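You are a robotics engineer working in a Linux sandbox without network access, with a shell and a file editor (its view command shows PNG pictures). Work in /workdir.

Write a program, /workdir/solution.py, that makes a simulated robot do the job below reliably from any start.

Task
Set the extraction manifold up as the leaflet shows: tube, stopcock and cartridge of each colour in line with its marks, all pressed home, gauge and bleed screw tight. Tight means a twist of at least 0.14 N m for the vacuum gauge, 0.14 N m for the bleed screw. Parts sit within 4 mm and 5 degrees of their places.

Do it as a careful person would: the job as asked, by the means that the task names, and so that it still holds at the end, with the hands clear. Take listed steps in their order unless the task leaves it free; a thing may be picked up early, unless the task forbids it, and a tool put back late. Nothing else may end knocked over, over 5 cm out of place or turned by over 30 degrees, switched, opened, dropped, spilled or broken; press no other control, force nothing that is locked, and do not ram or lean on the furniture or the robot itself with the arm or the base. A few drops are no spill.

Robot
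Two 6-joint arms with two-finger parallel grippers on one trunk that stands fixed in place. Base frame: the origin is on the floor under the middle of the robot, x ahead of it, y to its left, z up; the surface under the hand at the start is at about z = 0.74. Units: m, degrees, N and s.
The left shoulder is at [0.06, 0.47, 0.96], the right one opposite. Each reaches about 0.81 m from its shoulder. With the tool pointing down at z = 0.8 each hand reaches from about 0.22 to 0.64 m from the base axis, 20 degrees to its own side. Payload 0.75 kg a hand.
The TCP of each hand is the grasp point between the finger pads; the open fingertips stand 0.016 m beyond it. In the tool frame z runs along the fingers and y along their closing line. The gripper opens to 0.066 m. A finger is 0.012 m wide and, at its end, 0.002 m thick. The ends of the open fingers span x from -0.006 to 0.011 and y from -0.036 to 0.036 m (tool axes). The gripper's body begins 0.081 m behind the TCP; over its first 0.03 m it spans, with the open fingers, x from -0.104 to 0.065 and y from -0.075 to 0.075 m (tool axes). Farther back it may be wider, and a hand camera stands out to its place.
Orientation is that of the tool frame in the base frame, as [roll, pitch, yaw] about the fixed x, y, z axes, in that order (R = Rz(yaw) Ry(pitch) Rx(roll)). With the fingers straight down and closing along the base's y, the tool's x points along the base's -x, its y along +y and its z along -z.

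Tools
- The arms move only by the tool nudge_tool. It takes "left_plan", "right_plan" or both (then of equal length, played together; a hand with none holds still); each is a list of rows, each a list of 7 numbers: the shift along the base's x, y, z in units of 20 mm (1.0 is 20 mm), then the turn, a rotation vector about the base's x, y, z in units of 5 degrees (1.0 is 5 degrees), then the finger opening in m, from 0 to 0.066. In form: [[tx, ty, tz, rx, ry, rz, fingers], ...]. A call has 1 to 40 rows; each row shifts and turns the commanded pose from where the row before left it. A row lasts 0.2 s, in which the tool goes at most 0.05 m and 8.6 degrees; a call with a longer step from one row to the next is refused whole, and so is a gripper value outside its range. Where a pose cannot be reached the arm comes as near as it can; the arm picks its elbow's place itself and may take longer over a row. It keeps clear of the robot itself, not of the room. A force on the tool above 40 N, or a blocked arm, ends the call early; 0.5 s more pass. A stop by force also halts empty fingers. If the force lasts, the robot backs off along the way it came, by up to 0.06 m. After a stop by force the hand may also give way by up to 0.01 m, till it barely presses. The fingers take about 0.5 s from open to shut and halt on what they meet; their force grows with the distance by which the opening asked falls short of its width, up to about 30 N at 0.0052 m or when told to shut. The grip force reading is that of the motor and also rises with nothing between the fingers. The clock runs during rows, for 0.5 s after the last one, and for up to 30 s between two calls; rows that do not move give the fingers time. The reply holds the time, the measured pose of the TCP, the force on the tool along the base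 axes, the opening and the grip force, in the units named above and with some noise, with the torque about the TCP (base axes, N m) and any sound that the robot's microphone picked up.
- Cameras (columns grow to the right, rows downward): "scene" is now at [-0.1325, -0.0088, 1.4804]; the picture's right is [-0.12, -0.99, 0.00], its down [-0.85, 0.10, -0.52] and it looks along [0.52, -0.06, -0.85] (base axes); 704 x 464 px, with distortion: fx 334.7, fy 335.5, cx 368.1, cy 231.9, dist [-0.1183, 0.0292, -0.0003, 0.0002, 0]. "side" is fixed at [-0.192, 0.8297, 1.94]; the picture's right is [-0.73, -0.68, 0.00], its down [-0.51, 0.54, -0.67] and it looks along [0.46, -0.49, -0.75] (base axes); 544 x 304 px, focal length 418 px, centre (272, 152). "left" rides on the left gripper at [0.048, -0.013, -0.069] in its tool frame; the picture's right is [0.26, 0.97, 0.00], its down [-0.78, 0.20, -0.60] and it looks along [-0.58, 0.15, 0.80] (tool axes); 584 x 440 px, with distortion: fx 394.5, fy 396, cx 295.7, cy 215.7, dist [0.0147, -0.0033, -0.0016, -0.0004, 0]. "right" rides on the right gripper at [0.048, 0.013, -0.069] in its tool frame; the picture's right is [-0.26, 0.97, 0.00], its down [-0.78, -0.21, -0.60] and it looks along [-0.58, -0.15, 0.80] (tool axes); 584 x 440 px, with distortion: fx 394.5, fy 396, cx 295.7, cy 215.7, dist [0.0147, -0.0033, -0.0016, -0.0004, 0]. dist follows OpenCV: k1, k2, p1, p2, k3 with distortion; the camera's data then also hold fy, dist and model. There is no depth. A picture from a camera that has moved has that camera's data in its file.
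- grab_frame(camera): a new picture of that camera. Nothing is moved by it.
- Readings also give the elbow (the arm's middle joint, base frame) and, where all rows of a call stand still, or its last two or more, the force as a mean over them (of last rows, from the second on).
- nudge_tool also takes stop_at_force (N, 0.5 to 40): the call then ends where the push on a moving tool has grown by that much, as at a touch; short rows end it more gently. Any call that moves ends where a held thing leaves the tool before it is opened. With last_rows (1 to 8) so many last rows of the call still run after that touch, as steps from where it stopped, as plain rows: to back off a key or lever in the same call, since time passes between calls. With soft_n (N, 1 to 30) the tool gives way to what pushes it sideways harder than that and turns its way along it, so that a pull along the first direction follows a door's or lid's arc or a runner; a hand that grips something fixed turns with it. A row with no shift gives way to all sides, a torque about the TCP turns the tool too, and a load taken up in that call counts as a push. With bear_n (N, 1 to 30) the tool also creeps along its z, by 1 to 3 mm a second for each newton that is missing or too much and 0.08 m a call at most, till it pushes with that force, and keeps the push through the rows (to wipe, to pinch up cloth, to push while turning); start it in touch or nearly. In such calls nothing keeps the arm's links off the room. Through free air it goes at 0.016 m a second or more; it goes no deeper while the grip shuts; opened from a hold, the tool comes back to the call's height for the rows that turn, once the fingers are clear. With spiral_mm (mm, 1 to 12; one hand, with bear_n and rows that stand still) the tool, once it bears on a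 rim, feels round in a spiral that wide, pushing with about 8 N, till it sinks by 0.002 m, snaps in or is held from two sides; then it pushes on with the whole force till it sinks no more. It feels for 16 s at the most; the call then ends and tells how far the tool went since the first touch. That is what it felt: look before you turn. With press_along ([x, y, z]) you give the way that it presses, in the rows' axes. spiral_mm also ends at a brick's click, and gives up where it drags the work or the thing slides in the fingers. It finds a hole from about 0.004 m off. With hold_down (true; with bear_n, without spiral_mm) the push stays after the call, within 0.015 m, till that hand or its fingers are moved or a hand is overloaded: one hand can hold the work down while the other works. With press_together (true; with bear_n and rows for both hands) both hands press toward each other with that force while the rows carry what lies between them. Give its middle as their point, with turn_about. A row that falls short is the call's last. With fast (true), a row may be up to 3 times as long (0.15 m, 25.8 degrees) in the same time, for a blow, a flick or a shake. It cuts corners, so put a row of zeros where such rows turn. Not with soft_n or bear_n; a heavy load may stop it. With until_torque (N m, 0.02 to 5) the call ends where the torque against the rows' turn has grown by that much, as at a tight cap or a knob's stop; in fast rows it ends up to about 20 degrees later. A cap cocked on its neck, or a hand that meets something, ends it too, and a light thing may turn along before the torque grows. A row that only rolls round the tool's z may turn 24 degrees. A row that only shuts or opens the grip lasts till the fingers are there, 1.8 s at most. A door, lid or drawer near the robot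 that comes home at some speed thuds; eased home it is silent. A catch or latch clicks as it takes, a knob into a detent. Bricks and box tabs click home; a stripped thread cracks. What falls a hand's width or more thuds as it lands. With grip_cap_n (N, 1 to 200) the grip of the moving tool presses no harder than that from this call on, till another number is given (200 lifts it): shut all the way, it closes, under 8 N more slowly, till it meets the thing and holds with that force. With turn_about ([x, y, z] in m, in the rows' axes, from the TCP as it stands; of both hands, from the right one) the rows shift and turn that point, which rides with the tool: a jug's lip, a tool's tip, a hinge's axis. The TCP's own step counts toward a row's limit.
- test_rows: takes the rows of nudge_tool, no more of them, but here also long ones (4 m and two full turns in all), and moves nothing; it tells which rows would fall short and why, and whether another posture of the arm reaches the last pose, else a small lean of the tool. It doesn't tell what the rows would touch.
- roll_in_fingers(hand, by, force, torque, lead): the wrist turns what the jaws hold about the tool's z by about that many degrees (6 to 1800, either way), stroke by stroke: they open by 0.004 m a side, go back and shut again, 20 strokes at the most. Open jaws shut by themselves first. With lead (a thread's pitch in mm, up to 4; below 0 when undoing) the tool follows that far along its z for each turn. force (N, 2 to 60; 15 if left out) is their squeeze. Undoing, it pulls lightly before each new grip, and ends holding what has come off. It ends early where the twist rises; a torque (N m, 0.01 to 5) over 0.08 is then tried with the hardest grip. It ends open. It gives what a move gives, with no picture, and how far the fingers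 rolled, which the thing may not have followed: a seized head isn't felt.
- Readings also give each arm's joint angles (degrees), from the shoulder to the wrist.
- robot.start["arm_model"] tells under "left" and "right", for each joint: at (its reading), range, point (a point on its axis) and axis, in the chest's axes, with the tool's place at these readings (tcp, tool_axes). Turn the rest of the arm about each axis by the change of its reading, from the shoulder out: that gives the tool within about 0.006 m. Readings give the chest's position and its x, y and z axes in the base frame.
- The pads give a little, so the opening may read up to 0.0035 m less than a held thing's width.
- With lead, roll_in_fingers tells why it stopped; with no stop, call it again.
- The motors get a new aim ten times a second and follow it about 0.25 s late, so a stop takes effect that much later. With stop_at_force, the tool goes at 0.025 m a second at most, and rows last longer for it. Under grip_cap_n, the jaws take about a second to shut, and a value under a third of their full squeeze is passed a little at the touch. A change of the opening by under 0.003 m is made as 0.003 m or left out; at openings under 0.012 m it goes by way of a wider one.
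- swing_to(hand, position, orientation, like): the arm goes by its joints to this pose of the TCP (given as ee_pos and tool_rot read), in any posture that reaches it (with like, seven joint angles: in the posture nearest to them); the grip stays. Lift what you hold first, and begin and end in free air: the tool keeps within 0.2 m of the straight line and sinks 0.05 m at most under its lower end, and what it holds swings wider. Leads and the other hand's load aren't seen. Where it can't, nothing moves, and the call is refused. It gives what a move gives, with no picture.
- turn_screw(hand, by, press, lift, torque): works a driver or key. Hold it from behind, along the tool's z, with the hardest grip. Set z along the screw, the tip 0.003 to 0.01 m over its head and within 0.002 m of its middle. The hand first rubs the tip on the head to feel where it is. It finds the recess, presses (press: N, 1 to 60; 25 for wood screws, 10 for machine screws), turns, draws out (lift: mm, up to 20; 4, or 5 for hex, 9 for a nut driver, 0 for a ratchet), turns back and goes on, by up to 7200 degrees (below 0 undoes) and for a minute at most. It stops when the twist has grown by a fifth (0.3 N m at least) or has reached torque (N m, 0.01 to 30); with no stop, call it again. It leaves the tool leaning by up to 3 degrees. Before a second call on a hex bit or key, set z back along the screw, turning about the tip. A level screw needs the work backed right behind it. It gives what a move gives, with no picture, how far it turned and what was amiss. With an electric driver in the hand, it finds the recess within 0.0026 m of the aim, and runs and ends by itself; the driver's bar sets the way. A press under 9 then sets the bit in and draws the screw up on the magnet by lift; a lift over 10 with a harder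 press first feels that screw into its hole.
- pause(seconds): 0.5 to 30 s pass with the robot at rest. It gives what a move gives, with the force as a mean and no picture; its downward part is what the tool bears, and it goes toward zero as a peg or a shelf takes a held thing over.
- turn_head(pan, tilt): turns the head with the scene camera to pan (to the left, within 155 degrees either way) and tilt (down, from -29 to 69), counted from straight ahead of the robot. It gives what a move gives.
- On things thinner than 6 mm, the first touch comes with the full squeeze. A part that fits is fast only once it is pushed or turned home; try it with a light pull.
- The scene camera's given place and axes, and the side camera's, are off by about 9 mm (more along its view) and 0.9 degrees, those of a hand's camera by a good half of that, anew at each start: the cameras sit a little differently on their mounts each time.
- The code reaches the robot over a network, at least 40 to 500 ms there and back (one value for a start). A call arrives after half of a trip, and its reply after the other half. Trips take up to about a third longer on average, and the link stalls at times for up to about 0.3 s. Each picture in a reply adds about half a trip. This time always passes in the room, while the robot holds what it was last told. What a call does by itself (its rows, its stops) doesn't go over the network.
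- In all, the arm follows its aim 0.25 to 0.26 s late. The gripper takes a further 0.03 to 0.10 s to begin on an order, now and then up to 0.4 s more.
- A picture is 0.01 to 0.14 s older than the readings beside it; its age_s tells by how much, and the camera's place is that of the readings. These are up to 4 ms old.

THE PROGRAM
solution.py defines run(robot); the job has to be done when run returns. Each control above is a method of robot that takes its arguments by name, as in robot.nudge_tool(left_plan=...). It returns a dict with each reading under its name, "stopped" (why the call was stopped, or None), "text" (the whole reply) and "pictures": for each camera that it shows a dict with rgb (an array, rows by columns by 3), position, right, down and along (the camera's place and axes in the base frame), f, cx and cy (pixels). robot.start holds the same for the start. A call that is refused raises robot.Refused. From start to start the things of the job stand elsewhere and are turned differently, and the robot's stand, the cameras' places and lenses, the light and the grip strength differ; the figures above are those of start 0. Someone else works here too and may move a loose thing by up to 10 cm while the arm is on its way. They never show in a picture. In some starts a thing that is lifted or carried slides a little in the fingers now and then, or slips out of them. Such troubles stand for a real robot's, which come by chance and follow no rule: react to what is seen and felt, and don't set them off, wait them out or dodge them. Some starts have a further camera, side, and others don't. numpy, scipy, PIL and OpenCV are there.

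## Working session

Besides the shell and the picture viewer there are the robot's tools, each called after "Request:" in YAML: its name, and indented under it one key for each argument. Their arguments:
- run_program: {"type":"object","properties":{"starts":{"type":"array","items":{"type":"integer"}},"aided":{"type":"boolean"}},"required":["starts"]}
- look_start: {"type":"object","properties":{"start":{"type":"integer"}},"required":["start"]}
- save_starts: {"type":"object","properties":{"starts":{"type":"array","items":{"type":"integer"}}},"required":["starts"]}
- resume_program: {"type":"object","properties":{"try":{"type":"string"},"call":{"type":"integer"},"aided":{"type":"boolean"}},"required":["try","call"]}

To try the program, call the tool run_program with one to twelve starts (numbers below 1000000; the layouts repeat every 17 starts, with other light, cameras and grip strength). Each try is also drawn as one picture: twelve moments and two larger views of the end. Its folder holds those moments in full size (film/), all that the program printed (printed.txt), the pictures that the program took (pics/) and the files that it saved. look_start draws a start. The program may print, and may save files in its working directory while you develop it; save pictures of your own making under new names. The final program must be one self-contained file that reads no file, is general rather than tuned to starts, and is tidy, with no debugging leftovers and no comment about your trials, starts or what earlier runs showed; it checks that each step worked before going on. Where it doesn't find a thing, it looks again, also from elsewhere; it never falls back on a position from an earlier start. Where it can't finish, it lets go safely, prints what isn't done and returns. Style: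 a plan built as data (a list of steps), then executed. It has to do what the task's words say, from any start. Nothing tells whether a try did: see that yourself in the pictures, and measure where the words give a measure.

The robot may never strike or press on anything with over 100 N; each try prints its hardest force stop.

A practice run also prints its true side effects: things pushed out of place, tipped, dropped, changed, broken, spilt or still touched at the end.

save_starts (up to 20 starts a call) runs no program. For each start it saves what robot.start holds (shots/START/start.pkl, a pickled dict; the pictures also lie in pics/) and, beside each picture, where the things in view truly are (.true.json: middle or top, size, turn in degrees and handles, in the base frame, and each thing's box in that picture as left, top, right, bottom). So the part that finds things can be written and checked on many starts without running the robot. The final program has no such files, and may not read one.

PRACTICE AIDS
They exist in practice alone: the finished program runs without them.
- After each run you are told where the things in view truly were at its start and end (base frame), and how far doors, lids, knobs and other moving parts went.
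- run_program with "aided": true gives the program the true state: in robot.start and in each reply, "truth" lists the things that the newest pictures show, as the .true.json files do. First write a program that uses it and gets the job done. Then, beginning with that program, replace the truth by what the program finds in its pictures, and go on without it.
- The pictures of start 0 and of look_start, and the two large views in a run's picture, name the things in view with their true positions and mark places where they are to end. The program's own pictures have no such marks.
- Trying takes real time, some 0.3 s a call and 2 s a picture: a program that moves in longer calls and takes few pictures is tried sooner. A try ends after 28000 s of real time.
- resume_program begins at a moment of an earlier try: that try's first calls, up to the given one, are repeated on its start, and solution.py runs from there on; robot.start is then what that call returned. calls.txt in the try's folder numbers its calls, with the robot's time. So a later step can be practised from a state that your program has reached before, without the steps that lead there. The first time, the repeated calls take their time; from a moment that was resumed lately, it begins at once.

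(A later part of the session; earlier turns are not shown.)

```bash
cd /workdir/dev; cat p11_crew.py
```

```text
# ----------------------------------------------------------------------------------------------
# The job
# ----------------------------------------------------------------------------------------------

PHASES = (("carrier",), ("tube",), ("lid", "gauge", "bleed screw", "stopcock", "cartridge"))
# How the carrier and the lid are threaded into the tank, one corner first and then along its walls: how far
# that corner keeps from the end and from the side and how high it is over the rim (mm), then roll and pitch.
THREADING = ((8, 5, 12, 12, 3.5), (8, 5, -8, 12, 3.5), (-6, 5, -8, 12, 3.5), (-5, 5, -8, 12, 0),
             (-4, -2, -8, 12, 0), (-3, -1, -10, 0, 0), (0, 0, -18, 0, 0))
CARRIER_DROP = 20 * MM
CRAMPED = 2.5
TRIES, TIME_LIMIT = 12, 5000


def threading(ends, sides):
    """The poses of the carrier or lid on its way in, about the pose in which it meets the rim."""
    corner = np.array([132.5 * ends, 31.5 * sides, 0]) * MM
    return [pose(corner + np.array([-ends * x, -sides * y, z]) * MM,
                 turn(np.radians([-sides * roll, ends * pitch, 0]))) @ pose(-corner) for x, y, z, roll, pitch in THREADING]


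class Crew:
    """Both hands, of which one works while the other is parked."""

    def __init__(self, robot):
        self.robot, self.bench = robot, Bench(robot)
        self.hands = [Fitter(robot, side, self.bench) for side in ("left", "right")]
        self.aside, self.mapped = [], False
        # Each new look round starts from another side.
        self.gazes, self.swings = [(0, 45), (8, 49), (-8, 42)], [-15, 75, -35, 35, -75, 15]

    def other(self, hand):
        return self.hands[1 - self.hands.index(hand)]

    @property
    def holder(self):
        return next((hand for hand in self.hands if hand.load), None)

    def engage(self, hand):
        if hand.reply["clock"] > TIME_LIMIT:
            raise Hopeless("it has taken too long")
        self.other(hand).park()
        return hand

    def nearest(self, thing):
        return min(self.hands, key=lambda hand: hand.distance(thing.frame))

    def park(self):
        for hand in self.hands:
            hand.park()

    def find_things(self):
        bench = self.bench
        self.park()
        (pan, tilt), self.gazes = self.gazes[0], self.gazes[1:] + self.gazes[:1]
        self.robot.turn_head(pan=pan, tilt=tilt)
        bench.survey()
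        survey = Survey(bench, self.hands)
        sides = {thing: self.nearest(thing) for thing in (bench.lid, bench.carrier, *bench.racks)}
        for hand in map(self.engage, self.hands):
            for thing in [thing for thing, nearest in sides.items() if nearest is hand]:
                if thing.is_rack:
                    survey.read(hand, thing)
                else:
                    survey.record(hand, thing, hand.seek(thing, ROUGH_LOOK))
            racks = [rack for rack in bench.racks if self.nearest(rack) is hand and rack not in sides]
            survey.circle(hand, min(racks or [bench.carrier, bench.lid], key=lambda thing: hand.distance(thing.frame)))
            with suppress(Lost):
                survey.record(hand, bench.tank, hand.seek(bench.tank))
        self.mapped = True
        for t in bench.things: log(t.name, fmt(t.frame))  #D

    def bring_tank(self, kind):
        """Moves the tank to where the hands reach it for a kind of errand, and for as many as can be after it.
        The carrier or the lid is set aside if it is badly in the way."""
        bench, tank, first = self.bench, self.bench.tank, [kind in phase for phase in PHASES].index(True)
        for _ in range(8):
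            errands, stations = errands_for(bench), Stations(bench, self.hands)
            phases = [[errand for kind in phase for errand in errands[kind]] for phase in PHASES[first:]]
            move = stations.next_move(phases)
            loose = [t for t in (bench.carrier, bench.lid) if t not in tank.stack + self.aside]
            if loose and move.cost > CRAMPED:
                cost, _, thing = min((stations.next_move(phases, t).cost, abs(t.frame[1, 3]), t) for t in loose)
                if cost <= move.cost - 1:
                    self.set_aside(thing)
                    continue
            if not np.isfinite(move.cost):
                raise Trouble("there is no way to bring the tank within reach")
            if move.turned:
                tank.frame = tank.frame @ planar(0, 0, 180)
            if not move.hand:
                return
            log('MOVE', move.hand.side, tuple(move.wall), fmt(move.frames[0]), fmt(move.frames[-1]))  #D
            self.engage(move.hand).shift_tank(tank, move.wall, move.frames)
        raise Trouble("the tank does not get to where the hands reach it")

    def set_aside(self, thing):
        log('ASIDE', thing.name)  #D
        choice = self.choose([Errand(thing.name, thing, None, thing, np.eye(4))])
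        self.engage(choice.hand).fetch(choice)
        self.aside.append(thing)
        choice.hand.put_back()
        self.retrieve()

    def choose(self, errands):
        """The next of the errands, which is the one for the farthest seat, and the best way to do it."""
        shoulder = self.nearest(errands[0].source).linkage.shoulder
        errand = max(errands, key=lambda e: np.linalg.norm((e.target.frame @ e.seat)[:3, 3] - shoulder))
        return min((hand.choose(errand) for hand in self.hands), key=lambda choice: choice.cost)

    def fit(self, kind):
        """Fetches and fits all things of a kind."""
        while True:
            checkpoint(self)  #D
            self.retrieve()
            holder = self.holder
            if not holder:
                errands = errands_for(self.bench)[kind]
                if not errands:
                    return
                choice = self.choose(errands)
                if not np.isfinite(choice.cost):
                    self.bring_tank(kind)
                    choice = self.choose(errands)
                log('=====', choice.errand.name, choice.hand.side, 'cost %.2f' % choice.cost, 'tilt %.0f' % (180 - lean_of(choice.grip)), 'head %.0f' % heading_of(choice.grip), 'turns %.0f %.0f' % (yaw_of(choice.start), yaw_of(choice.seat)))  #D
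                holder = self.engage(choice.hand)
                holder.fetch(choice)
            self.deliver(holder)

    def deliver(self, holder):
        errand = self.engage(holder).choice.errand
        if not errand.target:
            return holder.set_down(errand.seat)
        cost, seat = holder.best_seat(errand, holder.choice.grip)
        if not np.isfinite(cost):
            holder.put_back()
        elif errand.part:
            holder.insert(errand.target, seat)
        else:
            self.put_in_tank(holder, self.other(holder))

    def put_in_tank(self, holder, watcher):
        """One hand threads the carrier or the lid into the tank, which it hides from that hand's camera.
        The other hand watches."""
        errand = holder.choice.errand
        thing, tank = errand.source, errand.target

        def at(change):
            return tank.frame @ lift(errand.entry) @ errand.seat @ change @ inverse(holder.load.grip)

        def watch(earlier):
            holder.regard_load(holder.picture())
            seen = None if watcher.parked else watcher.watch(holder, tank, earlier)
            while seen is None:
                view = next(views, None)
                if view is None:
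                    raise Lost(tank)
                watcher.travel(view, within=10 * MM)
                seen = watcher.watch(holder, tank, None)
            return seen

        way = min((threading(*corner) for corner in product((1, -1), repeat=2)), key=lambda way: holder.stretch(at(way[0])))
        views = watcher.viewpoints(tank, 0.09, (0.36, 0.4, 0.45), np.vstack([holder.limb(at(step)) for step in way]))
        watcher.opening = WIDEST
        holder.travel(holder.within_reach(at(lift(0.04))))
        seen = watch(None)
        holder.go(at(lift(0.015) @ way[0]), step=15 * MM, within=4 * MM)
        seen = watch(seen)
        holder.go(at(way[0]), step=8 * MM, within=2 * MM)
        holder.glide(*map(at, way[1:]), step=4 * MM, free=False)
        holder.regard_load(holder.picture())
        watcher.watch(holder, tank, seen)
        drop = CARRIER_DROP if thing is self.bench.carrier else 0
        holder.lower(at(lift(drop - errand.entry)))
        if holder.load_over(tank.frame @ errand.seat) > 1.5 * drop + 8 * MM or lean_of(holder.tool @ holder.load.grip) > 4:
            raise Trouble(f"the {thing.name} does not go into the tank")
        if not drop:
            holder.push(holder.tool, 12)
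            holder.ease()
        thing.frame = tank.frame @ errand.seat
        tank.carry(thing)
        holder.let_go(holder.width + 6 * MM)
        holder.look(thing, first=True)
        rel('tank', thing.name)  #D

    def screw_in(self, part):
        lid = self.bench.lid
        self.fit(part.kind)
        place = tool_pose(apply(lid.frame @ lid.seat(part), UP * 0.03), 0)
        self.engage(min(self.hands, key=lambda hand: hand.stretch(place))).tighten(lid, part)

    def search(self):
        """Looks for the stray round its last place and then farther off, until two views agree on how it lies."""
        bench, views = self.bench, []
        places = np.array(list(product(np.arange(0.28, 0.74, 0.15), np.arange(-0.6, 0.61, 0.15), [BENCH])))
        places = sorted(places[bench.well_inside(places)], key=lambda place: np.linalg.norm(place - bench.last_seen))
        bench.stray.frame, self.swings = None, self.swings[-2:] + self.swings[:-2]
        for index, (x, y, _) in enumerate([bench.last_seen] * 2 + places):
            place = np.array([x, y, BENCH + 0.04])
            hand = sorted(self.hands, key=lambda hand: hand.distance(pose(place)))[int(index == 1)]
            if hand.distance(pose(place)) > 0.72:
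                continue
            self.engage(hand).opening = WIDEST
            for view in islice(hand.overlooks(place, 0.27 if bench.stray.holds else 0.38, self.swings), 2 if index else 3):
                hand.travel(view, within=10 * MM)
                views.append(hand.surplus(place))
                for earlier in views[-2:-5:-1]:
                    frame = make_out(bench, [earlier, views[-1]])
                    if frame is not None:
                        log('FOUND', bench.stray.name, fmt(frame), 'lean %.0f' % lean_of(frame), 'centre', apply(frame, bench.stray.model.corners.mean(0))); truth(bench.stray.name)  #D
                        return frame
        raise Hopeless(f"the {bench.stray.name} is nowhere on the bench")

    def retrieve(self):
        """Finds the stray, if there is one. A small part is brought back to its rack, the carrier stood up."""
        bench = self.bench
        for _ in range(6):
            if bench.stray and not self.holder:
                bench.take_in(self.search())
            if not bench.stray:
                return
            checkpoint(self)  #D
            if not self.holder:
                choice = (rescue if bench.stray.holds else righting)(bench, self.hands)
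                log('RESCUE', choice.hand.side, 'cost %.2f' % choice.cost, 'to', choice.errand.target and choice.errand.target.name, fmt(choice.seat), 'grip', fmt(choice.grip), 'tool', fmt(bench.stray.frame @ choice.grip), 'leans %.0f %.0f' % (180 - lean_of(bench.stray.frame @ choice.grip), 180 - lean_of(choice.grip)))  #D
                self.engage(choice.hand).fetch(choice)
            errand = self.holder.choice.errand
            self.deliver(self.holder)
            if errand.target:
                bench.lose(errand.target, errand.part, (errand.target.frame @ errand.seat)[:3, 3])
        raise Hopeless(f"the {bench.stray.name} cannot be put in order")

    def find_again(self, thing):
        """Looks for a thing that is not in its place, first with the scene camera and then from close by."""
        self.park()
        self.bench.locate(thing)
        free = [hand for hand in self.hands if not hand.load or hand.choice.errand.part]
        try:
            self.engage(min(free, key=lambda hand: hand.distance(thing.frame))).inspect(thing)
        except Lost:
            if self.holder or thing.stack not in ([self.bench.carrier], [self.bench.lid]):
                raise
            self.bench.lose(thing, None, thing.frame[:3, 3])

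    def get_clear(self):
        for hand in self.hands:
            if not hand.parked and hand.tool[2, 3] < BENCH + 0.25:
                hand.rise()

    def recover(self, trouble):
        """Gets the hands clear after some trouble, and finds again what was lost."""
        self.get_clear()
        if self.mapped and isinstance(trouble, Lost) and trouble.thing is not self.bench.stray:
            self.find_again(trouble.thing.stack[-1])
        self.retrieve()

    def persist(self, step, *arguments):
        """Does a step; after any trouble it puts things in order and takes the step up again."""
        trouble = None
        for _ in range(TRIES):
            try:
                if trouble:
                    self.recover(trouble)
                return step(self, *arguments)
            except (Trouble, ValueError, self.robot.Refused) as met:
                trouble = met
                print(f"Trying again: {trouble}")
        raise Hopeless(trouble)

    def give_up(self):
        """Sets down whatever is held, and takes the hands away."""
        for action in (self.get_clear, *[lambda: self.holder and self.holder.put_back()] * 2, self.get_clear, self.park):
            with suppress(Trouble, ValueError, self.robot.Refused):
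                action()


PLAN = [
    ("find the things", Crew.find_things),
    ("bring the tank within reach for the carrier", Crew.bring_tank, "carrier"),
    ("set the carrier into the tank", Crew.fit, "carrier"),
    ("bring the tank within reach for the tubes", Crew.bring_tank, "tube"),
    ("put the tubes into the carrier", Crew.fit, "tube"),
    ("bring the tank within reach for the lid and its parts", Crew.bring_tank, "lid"),
    ("put the lid on", Crew.fit, "lid"),
    ("screw the gauge in", Crew.screw_in, GAUGE),
    ("screw the bleed screw in", Crew.screw_in, BLEED),
    ("press the stopcocks home", Crew.fit, "stopcock"),
    ("press the cartridges home", Crew.fit, "cartridge"),
    ("take the hands away", Crew.park),
]
```

```bash
cd /workdir/dev; cat p10_fitter.py
```

```text
# ----------------------------------------------------------------------------------------------
# Fetching and fitting
# ----------------------------------------------------------------------------------------------

# One way to do an errand: the thing's pose in its source's and its target's axes, and the tool's in its own.
Choice = namedtuple("Choice", "cost hand errand start seat grip")
# The stages of a push fit: how deep it must be by then and how far it must have sunk since the first touch
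# (mm), and the force (N) that is tried next. After these, the fingertips press on its top.
STAGES, TOP_PRESSES = ((0.7, -9, 10), (0.7, -9, 16), (2.5, 0.6, 21), (3, 1, 26), (3, 1.5, 0)), (22, 27, 32)
# Where a part is set down in search of its hole, one try after the other (mm ahead and to the left).
PECKS = ((0, 0), (-1.2, 0), (0, 1.2), (0, -1.2), (1.2, 0), (-1.8, 1.8), (-1.8, -1.8), (-2.8, 0))
# The twist (N m, beyond the wrist's friction) that ends a stroke, that is aimed at, and that will do.
SNUG, TIGHT, TIGHT_ENOUGH = 0.15, 0.24, 0.17
# The camera looks forward past the fingertips, so it sees more of what is below from a little way back.
STEP_BACK = pose((20 * MM, 0, -5 * MM))


class Fitter(Hand):
    """A hand that takes things from their places and fits them."""

    choice, tried = None, ()

    def send(self, aims, **options):
        stopped = super().send(aims, **options)
        if self.load and not self.opening and self.leeway(HANDLING[self.choice.errand.kind].width) < -3:
            errand, self.load, self.choice = self.choice.errand, None, None
            log('AT', fmt(self.tool)); truth(errand.name)  #D
            self.bench.lose(errand.source, errand.part, self.tool[:3, 3])
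            raise Trouble(f"the {errand.name} has slipped out of the fingers")
        return stopped

    def cost_at(self, tool, opening, rise=0.04, least=-np.inf):
        """What it costs to come down to a pose with the fingers open; infinite if the arm cannot, or if
        the hand has less room than the least."""
        cost = max(self.strain(tool), self.strain(lift(rise) @ tool))
        for height in (0, 0.012, 0.025, 0.04):
            if np.isfinite(cost):
                gap = self.clearance([lift(height) @ tool], hand_points(opening))
                cost += 0.5 * ramp(gap, 6 * MM, -2 * MM) ** 2 if gap > least else np.inf
        return cost

    def best_turn(self, errand, thing, place, grip, rise):
        """What it costs to hold the errand's thing at a place on another, and that place turned as is best."""
        if not errand.part and thing is errand.target:
            return max(self.strain(lift(height) @ thing.frame @ place @ grip) for height in (0, rise)), place
        directed, stowed = bool(HANDLING[errand.kind].headings), thing is errand.target and thing.is_rack
        options = []
        for angle in range(-180, 180, 15) if stowed or not directed else (0,):
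            turned = place @ planar(0, 0, angle)
            cost = self.cost_at(thing.frame @ turned @ grip, opening_for(errand.kind), rise, -MM if stowed else -np.inf)
            options.append((cost + directed * stowed * abs(angle) / 400, turned))
        return min(options, key=lambda option: option[0])

    def best_seat(self, errand, grip):
        return self.best_turn(errand, errand.target, errand.seat, grip, errand.entry + HOVER / 2)

    def choose(self, errand):
        """The best way for this hand to do an errand."""
        choices, start = [], errand.start
        with errand.source.lacking(errand.part):
            for grip, awkward in grips_for(errand.kind):
                awkward += 0.08 * sum(np.allclose(grip, c.grip) for c in self.tried if c.errand.name == errand.name)
                fetch, turned = self.best_turn(errand, errand.source, start, grip, 0.04)
                fit, seat = self.best_seat(errand, grip)
                choices.append(Choice(awkward + fetch + fit, self, errand, turned, seat, grip))
        return min(choices, key=lambda choice: choice.cost)

    def sight(self, thing, hover, focus):
        """Goes to where a thing shows well near a pose, and looks at it; returns the picture."""
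        self.travel(self.vantage(hover, apply(thing.frame, focus))[0])
        return self.look(thing, focus, first=True)

    def descend(self, thing, goal, focus, heights, point, within=1.3 * MM):
        """Comes down toward the pose goal() by three heights over it, with a look at the thing from the last two."""
        over = self.vantage(lift(heights[0]) @ goal(), apply(thing.frame, focus))[1]
        self.line_up(thing, lambda: lift(heights[1]) @ goal(), focus, point, 4 * MM, over)
        self.line_up(thing, lambda: lift(heights[2]) @ goal(), focus, point, within)

    def line_up(self, thing, goal, focus, point, within, *way):
        """Moves and looks by turns until a point of the tool is where the pose goal() puts it."""
        for attempt in range(5):
            self.go(*way[attempt:], goal(), within=within, step=10 * MM, point=point)
            self.look(thing, focus)
            if self.miss(goal(), point) < within * (1 + 0.3 * attempt):
                return
            if self.resting and attempt:
                break
        raise Trouble(f"the {self.side} hand does not get into line with the {thing.name}")

    def leeway(self, width):
        """By how many mm the fingers stand wider than they should round a thing of some width."""
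        return self.width / MM + 1.5 - width

    def close_on(self, name, width, leeway=3):
        opening = self.opening
        self.grip(0)
        if not -3 < self.leeway(width) < leeway:
            self.grip(opening)
            raise Trouble(f"the {name} is not between the fingers")

    def rise(self, height=0.05):
        self.go(self.within_reach(lift(height) @ self.tool), step=10 * MM, within=12 * MM)

    def lower(self, target):
        """Goes gently down to a pose that something may keep it from."""
        self.glide(target, step=5 * MM, free=False)

    def let_go(self, opening, height=0.05, back=0.0):
        self.grip(opening)
        self.load = self.choice = None
        if back:
            self.lower(self.within_reach(self.tool @ lift(-back)))
        self.rise(height)

    def fetch(self, choice):
        errand, source, start = choice.errand, choice.errand.source, choice.start
        focus, astray = apply(start @ choice.grip, PAD), source is self.bench.stray
        if not np.isfinite(choice.cost):
            raise Trouble(f"no hand reaches both the {errand.name} and its seat")

        def goal():
            return source.frame @ start @ choice.grip

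        self.opening, self.tried = opening_for(errand.kind, start), (*self.tried, choice)
        picture = self.sight(source, lift(0.065) @ goal(), focus)
        if source.is_rack:
            start = self.askew(picture, source, errand.part) @ start
        self.descend(source, goal, focus, (0.065, 0.035, 0), PAD, (2 if astray else 1.3) * MM)
        grip = inverse(self.tool) @ source.frame @ start
        try:
            self.close_on(errand.name, HANDLING[errand.kind].width, 6.5 if astray else 3)
        except Trouble:
            self.bench.lose(source, errand.part, self.tool[:3, 3])
            raise
        if errand.part:
            model = Model(part_solids(errand.part))
            del source.holds[errand.part]
        else:
            model, source.frame = source.model, None
        self.load, self.choice = Load(model, grip, grip, SPINS.get(errand.kind, ())), choice
        self.rise()
        if not self.regard_load(self.picture()) and astray:
            self.put_back()
            raise Trouble(f"the {errand.name} does not sit well in the fingers")

    def askew(self, picture, rack, part):
        """The change, in its rack's axes, by which a part leans or is turned there, if that is to be seen."""
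        seat, off = rack.seat(part), self.stance(picture, rack, part, (1, 1, 2, 4, 4, 8))
        if off is None:
            return np.eye(4)
        if abs(yaw_of(off)) > 10:
            rack.holds[part] = seat_of(part, seat @ planar(0, 0, yaw_of(off)))
            raise Moved(f"the {part.colour} {part.kind} has turned")
        leans = np.linalg.norm(apply(off, UP * HANDLING[part.kind].height * MM)[:2]) > 1.5 * MM
        return seat @ off @ inverse(seat) if leans or abs(yaw_of(off)) > 4 else np.eye(4)

    def set_down(self, frame):
        """Sets the load down anyhow and draws the fingers back; it is a stray until it has been looked at."""
        errand = self.choice.errand
        log('SPOT', fmt(frame))  #D
        self.travel(lift(0.025) @ frame @ inverse(self.load.grip))
        self.regard_load(self.picture())
        self.lower(lift(-2 * MM) @ frame @ inverse(self.load.grip))
        self.ease()
        self.bench.lose(errand.source, errand.part, frame[:3, 3])
        self.let_go(opening_for(errand.kind), back=0.045)

    def put_back(self):
        """Gets rid of the load: a part goes back to where it was, the carrier or the lid to the side of the bench."""
        errand, start = self.choice.errand, self.choice.start
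        if errand.source.is_rack:
            self.choice = self.choice._replace(errand=errand._replace(target=errand.source, seat=start))
            self.insert(errand.source, start)
        elif errand.part or not errand.target:
            self.set_down(errand.source.frame if errand.part else errand.seat)
        else:
            spots = free_spots(self.bench, self, inverse(self.load.grip))
            if not spots:
                raise Trouble("there is no free place on the bench")
            self.set_down(spots[0][1])

    def load_over(self, frame):
        """How high the load is over the given pose."""
        self.regard_load(self.picture())
        log('load', fmt(inverse(frame) @ self.tool @ self.load.grip), 'slid', fmt(self.choice.grip @ self.load.grip))  #D
        return (self.tool @ self.load.grip - frame)[2, 3]

    def insert(self, target, seat):
        """Lowers the part in the hand into its hole, makes it fast there as its kind needs, and leaves it."""
        errand, shift = self.choice.errand, PECKS[0]
        enter = self.snap_in if errand.kind in BANDS else self.thread_in
        if errand.kind == "tube" or target.is_rack:
            enter = self.slide_in
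        mouth, heights = seat[:3, 3] + UP * errand.entry, errand.entry + np.array([HOVER, 15 * MM, 4 * MM])

        def goal():
            tool = target.frame @ seat @ inverse(self.load.grip)
            return pose(apply(planar(0, 0, heading_of(tool)), np.r_[shift, 0] * MM)) @ tool

        self.sight(target, lift(heights[0]) @ goal(), mouth)
        self.descend(target, goal, mouth, heights, self.load.grip[:3, 3])
        self.snapped = False
        for shift in PECKS:
            if shift != PECKS[0]:
                self.line_up(target, lambda: lift(heights[2]) @ goal(), mouth, self.load.grip[:3, 3], 1.3 * MM)
            log('over', shift, fmt(inverse(target.frame @ seat) @ self.tool @ self.load.grip)); rel(target.name, errand.name)  #D
            if enter(errand, seat, goal()):
                break
        else:
            raise Trouble(f"the {errand.name} does not go into its hole")
        rel(target.name, errand.name)  #D
        target.holds[errand.part] = seat_of(errand.part, seat)
        self.let_go(opening_for(errand.kind), 0.025)
        if self.check_part(target, errand.part) is None:
            self.travel(self.vantage(self.tool, apply(target.frame, mouth))[0])
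            if self.check_part(target, errand.part) is None:
                self.bench.lose(target, errand.part, apply(target.frame, mouth))
                raise Trouble(f"the {errand.name} has not stayed in its place")
        rel(target.name, errand.name)  #D
        if enter == self.snap_in and not self.snapped:
            self.press_top(target, errand.part)
        self.rise(0.025)

    def slide_in(self, errand, seat, goal):
        """Lowers a loose fit through its mouth and down to its seat; tells whether it got there."""
        for height, allowed in ((max(errand.entry - 12 * MM, 0), errand.entry - 4 * MM), (-1.5 * MM, 4.5 * MM)):
            self.lower(lift(height) @ goal)
            if self.load_over(errand.target.frame @ seat) > allowed:
                self.lower(lift(errand.entry + 5 * MM) @ goal)
                return False
        self.ease()
        return True

    def snap_in(self, errand, seat, goal):
        """Sets a push fit on its hole; if it enters, presses it upright, harder and harder until it snaps home.
        Tells whether it has entered."""
        target, depths = errand.target, []
        self.push(lift(errand.entry - 2 * MM) @ goal, 5)
        for deep, sunk, force in STAGES:
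            if self.snapped:
                break
            self.glance(target, seat[:3, 3] + UP * errand.entry)
            height = (self.tool @ self.load.grip - target.frame @ seat)[2, 3]
            log('load', fmt(inverse(target.frame @ seat) @ self.tool @ self.load.grip), 'slid', fmt(self.choice.grip @ self.load.grip)); rel(target.name, errand.name)  #D
            depths.append((errand.entry - height) / MM)
            entered = depths[-1] > min(4.5, max(deep, depths[0] + sunk))
            if not entered and not self.tug(target, seat):
                return False
            if force:
                self.push(lift(height) @ target.frame @ seat @ inverse(self.load.grip), force)
                log('PUSH', force, self.snapped)  #D
        self.ease()
        return True

    def thread_in(self, errand, seat, goal):
        """Sets a screw on its hole and gives it a short turn; tells whether the thread has caught."""
        self.lower(lift(-3 * MM) @ goal)
        self.load_over(errand.target.frame @ seat)  #D
        axis = pose((errand.target.frame @ seat)[:3, 3])
        self.lower(axis @ planar(0, 0, -25) @ inverse(axis) @ lift(-3 * MM) @ goal)
        caught = self.tug(errand.target, seat)
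        if caught:
            self.ease()
        return caught

    def tug(self, target, seat):
        """Pulls the part up out of its hole. If its target is seen to come along instead, it sets both down
        again and returns True."""
        before, stood = self.tool, self.tool @ self.load.grip
        for height in (10 * MM, 15 * MM, 20 * MM):
            self.lower(lift(height) @ before)
            picture, risen = self.picture(), (self.tool - before)[2, 3]
            self.regard_load(picture)
            fit = Fit(picture, target.model, self.scene(target.model), lift(risen / 2) @ target.frame,
                      (1, 1, 5, 1.3, 1.3, 0.5), seat[:3, 3], (24, 8, 4))
            log('TUG', 'risen %.1f lid %.1f' % (risen * 1e3, risen * 500 + fit.change[2] * 1e3), fmt(inverse(fit.frame @ seat) @ self.tool @ self.load.grip))  #D
            if fit.support > 0.4 and risen / 2 + fit.change[2] > max(2 * MM, risen / 3):
                break
            if fit.support <= 0.4 or (self.tool @ self.load.grip - fit.frame @ seat)[2, 3] > self.choice.errand.entry + 2 * MM:
                return False
        self.push(stood @ inverse(self.load.grip), 5)
        return True

    def press_top(self, lid, part):
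        """Presses a push fit that stands in its hole home with the tips of the shut fingers."""
        top = apply(lid.seat(part), UP * Model(part_solids(part)).corners[:, 2].max())
        tilt = 180 - lean_of(self.tool)
        tips = np.array([3.5 + min(tilt, 5), 0, 16]) * MM
        rotation = self.tool[:3, :3]

        def goal():
            return pose(apply(lid.frame, top), rotation) @ pose(-tips)

        self.go(lift(0.015) @ goal(), step=10 * MM, within=4 * MM)
        self.grip(0)
        for force in TOP_PRESSES:
            self.line_up(lid, lambda: lift(5 * MM) @ goal(), top, tips, 1.3 * MM)
            stopped = self.push(goal(), force)
            log('TOP', force, self.snapped, (self.tool - goal())[:3, 3].round(4) * 1e3)  #D
            if self.snapped or stopped:
                break
        self.rise(0.015)
        self.grip(opening_for(part.kind))
        if not self.snapped:
            off = self.check_part(lid, part)
            if off is None or off[2, 3] > 2.5 * MM:
                self.bench.lose(lid, part, apply(lid.frame, top))
                raise Trouble(f"the {part.colour} {part.kind} does not go home")

    def check_part(self, thing, part):
        """How a part that has been left stands to its seat; None if it is not seen there."""
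        place = thing.seat(part)[:3, 3]
        with thing.lacking(part):
            picture = self.glance(thing, place).matches.picture
        return self.stance(picture, thing, part, (1, 1, 4, 2, 2, 8))

    def tighten(self, lid, part):
        """Turns a screw that stands in its thread, stroke by stroke, until it is tight."""
        handling, x = HANDLING[part.kind], lid.holds[part][0]
        heading = self.bearing(apply(lid.frame, (x * MM, 0, 0))) + 80 - yaw_of(lid.frame)
        grip, focus = tool_pose(UP * (handling.height + 5) * MM, heading), apply(lid.seat(part), UP * 0.03)

        def goal():
            return lid.frame @ lid.seat(part) @ grip

        self.opening, frictions, nips = handling.opening * MM, [], 0
        self.sight(lid, lift(0.06) @ goal(), focus)
        self.descend(lid, goal, focus, (0.06, 0.03, 0), PAD)
        for _ in range(24):
            self.close_on(part.kind, handling.width)
            stopped, twist = self.roll(range(4, 161, 4), force=2, until_torque=SNUG)
            friction = np.median(frictions or [0.06])
            log('STROKE %.2f' % twist, 'z%.1f' % lid.holds[part][1], bool(stopped))  #D
            if stopped or twist > friction + SNUG:
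                tight = self.nip(friction) > TIGHT_ENOUGH
            else:
                tight, frictions = False, frictions + [twist]
            self.grip(handling.opening * MM)
            self.go(goal(), within=2.5 * MM)
            off = self.check_part(lid, part)
            if off is not None:
                lid.holds[part] = (x, lid.holds[part][1] + 0.7 * off[2, 3] / MM)
            if tight and lid.holds[part][1] < THREAD_END + 2.5:
                lid.holds[part] = (x, THREAD_END)
                return self.rise()
            nips += tight
            if nips > 2:
                break
            if self.miss(goal()) > 1.7 * MM:
                self.go(goal(), within=1.7 * MM)
        raise Trouble(f"the {part.kind} does not come tight in its seat")

    def nip(self, friction):
        """Turns on in small steps; returns the twist that the screw has taken."""
        twists = [self.roll([3] * 3)[1] - friction]
        while len(twists) < 9 and np.mean(twists[-2:]) < TIGHT or len(twists) < 2:
            twists.append(self.roll([3] * 3)[1] - friction)
        log('NIP', np.round(twists, 2), 'friction %.2f' % friction)  #D
        return np.mean(twists[-2:])

    def limb(self, tool):
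        """Points along the gripper and the forearm."""
        body, wrist = apply(tool, [-UP * 0.09, -UP * self.linkage.hand])
        return np.vstack([np.linspace(body, wrist, 4), np.linspace(wrist, self.linkage.shoulder + UP * 0.25, 8)])

    def viewpoints(self, thing, height, distances, shunned=None):
        """Poses from which all of a thing shows, the best first; they keep away from the shunned points."""
        place, rated = thing.frame[:3, 3] + UP * height, []
        for swing, tilt, distance in product(range(-80, 81, 20), (30, 20, 10), distances):
            heading = self.bearing(place) + swing
            end_on = np.cos(np.radians(heading - yaw_of(thing.frame))) ** 2
            view = self.view(place - apply(planar(0, 0, heading), (0.05 * end_on, 0, 0)), heading, tilt, distance)
            cost = self.strain(view) + abs(swing) / 250 - tilt / 100 + distance + 0.4 * end_on
            if shunned is not None and cdist(self.limb(view), shunned).min() < 0.25:
                continue
            if np.isfinite(cost):
                rated.append((cost, heading, view))
        while rated:
            _, heading, view = min(rated, key=lambda rating: rating[0])
            rated = [rating for rating in rated if abs(rating[1] - heading) > 1]
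            yield view

    def seek(self, thing, manner=FIRST_LOOK):
        """Where a thing is, from a view of all of it."""
        if not self.load:
            self.opening = WIDEST
        for view in islice(self.viewpoints(thing, 0.04, (0.3, 0.34)), 3):
            self.travel(view, within=10 * MM)
            fit = self.find(self.picture(), thing, manner=manner)
            if fit:
                return fit.frame
        raise Lost(thing)

    def inspect(self, thing):
        self.settle(thing, self.seek(thing))

    def overlooks(self, place, distance, swings):
        """Poses from which a place shows from one side after the other."""
        for swing in swings:
            rated = []
            for tilt in (-15, 0, 15, 30):
                view = self.view(place, self.bearing(place) + swing, tilt, distance)
                for _ in range(15):
                    if self.clearance([view], hand_points(WIDEST)) < 0.04:
                        view = lift(0.01) @ view
                rated.append((self.strain(view) + abs(tilt - 15) / 100, view))
            cost, view = min(rated, key=lambda rating: rating[0])
            if np.isfinite(cost):
                yield view

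    def surplus(self, place):
        """What shows from here beyond the map, which is first brought up to date round a place."""
        picture = self.picture()
        for thing in self.bench.things:
            if thing is thing.stack[-1] and thing is not self.bench.leaflet and np.linalg.norm(thing.frame[:3, 3] - place) < 0.2:
                fit = Fit(picture, thing.model, self.scene(thing.model), thing.frame, **FIRST_LOOK)
                if sound(fit):
                    thing.move_to(fit.frame)
        return Surplus(picture, self.scene(None), self.bench)

    def watch(self, holder, tank, earlier):
        """From where it is, sees how the other hand's load stands to the tank, or else to the carrier in that,
        and places the tank on the map accordingly. Returns where it sees the tank, which it may have seen from
        here before, or None."""
        picture, (model, grip, *_) = self.picture(), holder.load
        grasp = fingers(holder.width)
        load = Fit(picture, model, self.scene(None) + [(grasp, holder.tool)], holder.tool @ grip,
                   (5, 5, 5, 1.5, 1.5, 2), inverse(grip)[:3, 3], (20, 8, 4))
        others = [(model, load.frame), (grasp, load.frame @ inverse(grip))]
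        for thing in tank.stack if sound(load) else ():
            over = lift(STACKING[thing.name])
            rim = UP * TANK_RIM * MM - over[:3, 3]
            fit = earlier is not None and Fit(picture, thing.model, self.scene(thing.model) + others, earlier @ over,
                                              pivot=rim, **NEXT_LOOK)
            if not (fit and sound(fit)):
                fit = self.find(picture, thing, rim, FIRST_LOOK, others)
            if fit:
                log('link', thing.name, (load.change[:3] * 1e3).round(1), 'rel', fmt(over @ inverse(fit.frame) @ load.frame)); rel('tank', holder.choice.errand.kind)  #D
                if holder.settle(thing, holder.tool @ grip @ inverse(load.frame) @ fit.frame, rim) > MOVED:
                    raise Moved("the tank has moved")
                return fit.frame @ inverse(over)
        return None

    def shift_tank(self, tank, wall, frames):
        """Takes the open tank by a wall and carries it, just off the bench, through the frames."""
        frames = [tank.frame] + frames[1:]
        grips = [held_at((wall.x, wall.y, WALL_HEIGHT), wall.heading, tilt) for tilt in np.linspace(0, wall.tilt, 5)]
        grip = min(grips, key=lambda grip: 0.1 * (1 + grip[2, 2]) / 0.25 + max(
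            stretch_cost(self.stretch(lift(0.02) @ frame @ grip)) for frame in frames))
        self.opening = 26 * MM
        self.travel(self.within_reach(lift(0.06) @ tank.frame @ grip @ STEP_BACK))
        marker = tank.stack[-1]
        fit = Fit(self.picture(), marker.model, self.scene(marker.model), marker.frame, **FIRST_LOOK)
        if fit.support < 0.5 or self.settle(marker, fit.frame) > MOVED:
            raise Lost(marker)
        self.go(lift(0.025) @ tank.frame @ grip, step=10 * MM, within=3 * MM)
        self.go(tank.frame @ grip, step=10 * MM)
        self.close_on("tank's wall", 6.5)
        if self.glide(*[lift(0.02) @ frame @ grip for frame in frames], step=10 * MM, free=False):
            reached = self.tool @ inverse(grip)
            frames.append(planar(*reached[:2, 3], yaw_of(reached), BENCH))
        self.lower(frames[-1] @ grip)
        self.ease()
        tank.move_to(self.tool @ inverse(grip))
        self.let_go(22 * MM)
        self.inspect(tank.stack[-1])
        log('goal', fmt(frames[-1]), 'tank', fmt(tank.frame)); truth('tank')  #D
```

```bash
cd /workdir/dev; python t56.py 053 2>&1 | tail -80; cat t56.py
```

```text
  green cartridge  l t10 (-0.2,0.5)4.6/5 P10 (-0.2,0.5)4.3/5 P16 (-0.6,0.4)2.0/2 P21! | end tilt 1
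  yellow cartridge l t10 (-0.1,0.2)3.9/4 P10 (-0.6,0.4)3.3/4 P16! | end tilt 1
  red cartridge    l t0 (-0.3,0.1)6.0/5 P10 (-0.4,-0.0)3.3/2 P16! | end tilt 1
053_start105
  red stopcock     r t10 (-0.3,-0.5)2.0/1 P10 (-0.4,-0.4)1.9/1 P16! | end tilt 0 yaw 1.0
  yellow stopcock  r t0 (0.3,-0.3)0.8/1 P10! | end tilt 0 yaw -1.0
  green stopcock   r t0 (0.2,-0.2)1.0/1 P10 (-0.4,0.2)0.6/1 P16 (-0.1,-0.1)1.3/1 P21! | end tilt 0 yaw 0.0
  blue stopcock    r t0 (0.3,0.2)0.5/2 P10! | end tilt 0 yaw -1.0
  purple stopcock  r t0 (0.6,-0.7)0.8 P10 (0.1,-0.4)0.6 P16 (-0.2,-0.3)0.6 P21! | end 
  purple cartridge l t35 (-0.7,0.2)4.9 P10 (-0.3,0.2)3.5 P16! | end 
  blue cartridge   l t28 (-0.1,0.4)5.5/6 P10 (-0.1,0.4)4.5/5 P16 (-0.6,0.4)2.4/3 P21! | end tilt 1
  green cartridge  l t20 (2.0,-0.9)7.4/8 TUG (0.1,-0.8)6.7/7 P10 (0.4,0.2)3.8/5 P16 (0.3,0.2)3.0/4 P21! | end tilt 0
  yellow cartridge l t20 (-0.3,0.4)5.1/6 P10 (0.3,0.4)3.1/4 P16 (0.3,0.4)3.0/4 P21! | end tilt 1
  red cartridge    l t10 (-0.5,-0.4)6.2/6 P10 (-0.1,-0.3)4.0/4 P16 (0.1,-0.2)3.4/4 P21! | end tilt 1
053_start106
  red stopcock     r t0 (0.1,0.0)0.7/1 P10! | end tilt 0 yaw 0.0
  yellow stopcock  r t0 (0.1,-0.2)0.8/1 P10! | end tilt 0 yaw -2.0
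  green stopcock   r t0 (0.1,-0.0)0.8/1 P10 (-0.1,-0.2)0.7/1 P16 (-0.4,0.2)0.1/1 P21! | end tilt 0 yaw -1.0
  blue stopcock    r t0 (-0.0,-0.2)1.3/1 P10 (-0.4,0.2)0.9/1 P16! | end tilt 0 yaw 1.0
  purple stopcock  r t0 (0.3,-0.2)2.2 P10 (0.2,-0.3)1.1 P16! | end 
  purple cartridge l t35 (2.5,0.6)3.1 P10 (0.5,1.8)2.4 P16! | end 
  blue cartridge   l t28 (0.2,0.5)4.9/6 P10 (0.1,0.5)4.7/5 P16! | end tilt 0
  green cartridge  l t20 (0.6,0.5)3.3/5 P10 (0.7,0.4)3.2/4 P16! | end tilt 1
  yellow cartridge l t20 (0.3,0.4)4.9/6 P10 (0.0,0.4)3.6/5 P16 (0.1,0.4)2.9/4 P21! | end tilt 1
  red cartridge    l t10 (-0.1,0.0)5.4/6 P10 (-0.1,-0.0)4.7/5 P16 (-0.5,-0.2)3.3/4 P21! | end tilt 0
053_start107
  red stopcock     r t35 (-0.7,-0.4)2.3/1 P10 (-0.8,-0.4)2.2/1 P16! | end tilt 0 yaw 1.0
  yellow stopcock  r t20 (-0.1,0.1)1.4/1 P10 (-0.3,0.4)1.3/1 P16 (0.2,-0.4)1.0/1 P21! | end tilt 0 yaw 0.0
  green stopcock   r t20 (0.1,0.6)0.9/1 P10 (-0.0,0.8)0.8/1 P16! | end tilt 0 yaw -2.0
  blue stopcock    r t20 (-0.1,0.5)5.8/6 P10! | end tilt 0 yaw 2.0
  purple stopcock  r t10 (0.2,-0.4)1.2 P10 (-0.1,0.2)1.1 P16! | end 
  purple cartridge l t35 (0.9,-0.0)5.4 P10 (0.9,-0.1)4.7 P16 (0.8,-0.0)1.9 P21! | end 
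  blue cartridge   l t28 (-0.9,-0.3)5.1/5 P10 (-1.0,-0.3)4.4/4 P16! | end tilt 1
  green cartridge  l t28 (-0.2,0.2)5.4/6 P10 (-0.4,0.1)3.9/4 P16! | end tilt 1
  yellow cartridge l t28 (-0.2,0.2)5.1/5 P10 (-0.4,0.1)5.1/5 P16 (-0.7,0.2)2.4/2 P21! | end tilt 1
  red cartridge    l t20 (-0.2,0.3)5.7/6 P10 (-0.3,0.3)4.8/5 P16! | end tilt 1
053_start108
  red stopcock     r t20 (-0.1,-0.1)1.8/1 P10 (-0.3,0.2)1.6/1 P16 (-0.2,0.2)1.5/0 P21 (-0.4,0.2)0.6/0 P26 (-0.2,0.0)1.0/0 TOP | end tilt 0 yaw -1.0
  yellow stopcock  r t10 (0.4,-0.4)2.3/1 P10 (0.4,-0.4)2.4/1 P16! | end tilt 0 yaw 0.0
  green stopcock   r t10 (0.1,-0.0)1.0/1 P10 (0.1,0.3)0.8/0 P16 (-0.1,0.1)0.1/0 P21 (-0.2,-0.2)1.0/0 P26 (-0.0,0.1)0.4/0 TOP TOP TOP | end tilt 0 yaw 0.0
  blue stopcock    r t0 (0.4,-0.2)0.6/1 P10 (0.1,0.0)0.5/1 P16! | end tilt 0 yaw 1.0
  purple stopcock  r t0 (0.3,-0.3)1.3 P10 (0.0,0.1)0.8 P16 (-0.1,0.3)0.6 P21! | end 
  purple cartridge l t35 (2.5,0.3)2.2 P10 (1.5,0.5)2.6 P16! | end 
  blue cartridge   l t28 (0.2,0.6)5.7/6 P10 (0.2,0.4)5.2/5 P16 (0.2,0.4)4.1/4 P21! | end tilt 2
  green cartridge  l t20 (-0.1,-0.8)7.1/8 P10 (0.1,-0.7)7.2/8 P16 (0.4,-0.7)7.2/8 TUG (-1.1,-0.1)7.1/8 P10 (-1.1,-0.4)7.1/8 P16 (-1.0,-0.4)7.1/8 TUG (0.6,0.3)4.1/6 P10 (0.7,0.3)3.2/5 P16! | end tilt 1
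  yellow cartridge l t20 (-0.6,-0.2)4.9/6 P10 (-0.4,-0.0)2.7/4 P16! | end tilt 0
  red cartridge    l t10 (-0.3,-0.2)4.9/5 P10 (-0.0,-0.1)3.8/4 P16 (-0.4,-0.1)1.5/1 P21! | end tilt 1
053_start109
  red stopcock     r t42 (-0.4,-0.2)2.2/1 P10 (-1.0,-0.4)2.3/1 P16! | end tilt 0 yaw 0.0
  yellow stopcock  r t20 (-0.5,-0.1)7.2/6 P10 (-0.3,-0.1)2.3/1 P16 (-0.1,-0.4)2.1/1 P21 (0.1,-0.7)1.8/1 P26! | end tilt 0 yaw 1.0
  green stopcock   r t20 (0.1,0.4)1.3/1 P10 (0.2,0.6)1.1/1 P16 (0.1,0.8)0.5/1 P21! | end tilt 0 yaw 1.0
  blue stopcock    r t10 (0.0,-0.1)0.6/1 P10 (-0.4,0.3)0.5/1 P16! | end tilt 0 yaw 0.0
  purple stopcock  r t10 (0.6,-0.0)1.7 P10 (0.2,0.0)1.6 P16! | end 
  purple cartridge l t35 (-0.3,-0.1)4.8 P10 (-0.1,-0.1)3.6 P16! | end 
  blue cartridge   l t28 (0.7,0.7)4.7/6 P10 (0.6,0.8)3.3/5 P16! | end tilt 1
  green cartridge  l t20 (-0.1,0.3)5.5/6 P10 (0.0,0.4)4.3/5 P16 (-1.3,0.1)1.8/0 P21 (0.5,0.3)-1.2/0 P26 (0.1,0.3)-1.1/0 TOP TOP TOP | end tilt 0
  yellow cartridge l t28 (0.3,0.5)4.9/6 P10 (0.3,0.5)3.9/5 P16 (0.2,0.6)2.6/4 P21! | end tilt 2
  red cartridge    l t10 (-0.8,-0.3)5.0/4 P10 (-0.6,-0.2)4.5/4 P16! | end tilt 2
053_start110
  red stopcock     r t20 (-0.2,-0.7)2.5/1 P10 (-0.4,-0.5)2.4/1 P16! | end tilt 0 yaw 0.0
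  yellow stopcock  r t20 (0.1,0.7)0.9/1 P10 (-0.3,0.8)0.8/1 P16! | end tilt 0 yaw 0.0
  green stopcock   r t10 (0.1,-0.8)2.6/1 P10 (-0.4,-0.4)2.2/1 P16! | end tilt 0 yaw -1.0
  blue stopcock    r t0 (0.4,0.0)0.2/1 P10! | end tilt 0 yaw 1.0
  purple stopcock  r t0 (0.4,-0.2)0.9 P10 (0.0,0.1)0.7 P16! | end 
  purple cartridge l t35 (0.4,0.5)5.8 P10 (-0.6,0.7)4.2 P16! | end 
  blue cartridge   l t28 (0.1,0.5)5.5/5 P10 (-0.1,0.5)5.5/5 P16 (-0.4,0.4)4.5/4 P21! | end tilt 1
  green cartridge  l t28 (-0.1,0.6)5.2/6 P10 (0.3,0.6)3.9/5 P16! | end tilt 1
  yellow cartridge l t35 (-0.6,0.0)4.7/6 P10 (0.1,0.2)2.5/4 P16! | end tilt 1
  red cartridge    l t20 (-1.1,-0.1)5.4/6 P10 (-0.5,-0.0)2.5/3 P16! | end tilt 1
053_start111
  red stopcock     r t10 (-0.1,0.3)1.3/1 P10 (0.0,0.3)1.2/1 P16 (-0.2,0.1)0.3/0 P21 (0.1,0.7)-1.7/0 P26 (0.3,0.8)-0.2/0 TOP TOP | end tilt 0 yaw 0.0
  yellow stopcock  r t10 (0.2,-0.5)1.0/1 P10 (-0.0,-0.1)0.9/1 P16! | end tilt 0 yaw 1.0
  green stopcock   r t10 (-0.0,-0.2)1.4/1 P10 (-0.5,0.2)1.3/1 P16! | end tilt 0 yaw 0.0
  blue stopcock    r t0 (0.5,-0.4)0.5/1 P10 (0.2,-0.2)0.3/1 P16! | end tilt 0 yaw 1.0
  purple stopcock  r t0 (0.4,-0.6)1.6 P10 (0.0,-0.2)1.5 P16! | end 
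  purple cartridge l t35 (-0.3,0.4)4.9 P10 (-0.3,0.3)4.6 P16! | end 
  blue cartridge   l t28 (-0.6,0.7)5.9/5 P10 (-0.5,0.7)4.1/4 P16! | end tilt 2
  green cartridge  l t20 (2.6,0.8)8.9/8 TUG (0.6,1.2)8.8/8 TUG (1.2,1.0)9.0/8 TUG (0.8,-0.3)8.3/7 TUG (1.4,0.2)7.0/6 P10 (-0.8,0.2)4.4/4 P16! | end tilt 2
  yellow cartridge l t10 (-0.2,-0.4)9.0/7 TUG (-1.6,-0.4)6.1/5 P10 (-1.6,-0.3)5.7/4 P16! | end tilt 0
  red cartridge    l t0 (-0.6,0.1)5.2/4 P10 (-0.7,0.1)3.6/2 P16! | end tilt 1
import re,sys,glob,numpy as np
for d in sorted(sum([glob.glob('/workdir/runs/%s*/log.txt'%a) for a in sys.argv[1:]],[])):
    print(d.split('/')[-2]); row=None
    for l in open(d):
        m=re.search(r'===== (\w+ (?:stopcock|cartridge)) (\w)\w+ cost (\S+) tilt (\d+)',l)
        if '=====' in l or 'DONE' in l:
            if row: print(' ',row[0],' '.join(row[1]),'| end',row[2])
            row=['%-16s %s t%s'%(m[1],m[2],m[4]),[],''] if m else None; continue
        if not row: continue
        m=re.search(r'\] load \((\S+) (\S+) (\S+)\|(\S+) (\S+) ',l)
        if m: z=float(m[3]); row[1].append('(%s,%s)%s'%(m[1],m[2],m[3])); fresh=True
        m=re.search(r'TRUE .* in lid \[\s*(\S+)\s+(\S+)\s+(\S+)\s*\] yaw (\S+) tilts (\S+) (\S+)',l)
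        if m:
            if row[1] and row[1][-1][0]=='(' and '/' not in row[1][-1]: row[1][-1]+='/%d'%(float(m[3])-(127 if 'stopcock' in row[0] else 174))
            row[2]='tilt %s'%m[6]+(' yaw %s'%m[4] if 'stopcock' in row[0] else '')
        m=re.search(r'PUSH (\d+) (\w)',l)
        if m: row[1].append('P'+m[1]+('!' if m[2]=='T' else ''))
        if 'TUG risen' in l: row[1].append('TUG')
        if 'TOP ' in l: row[1].append('TOP')
    if row: print(' ',row[0],' '.join(row[1]),'| end',row[2])
```

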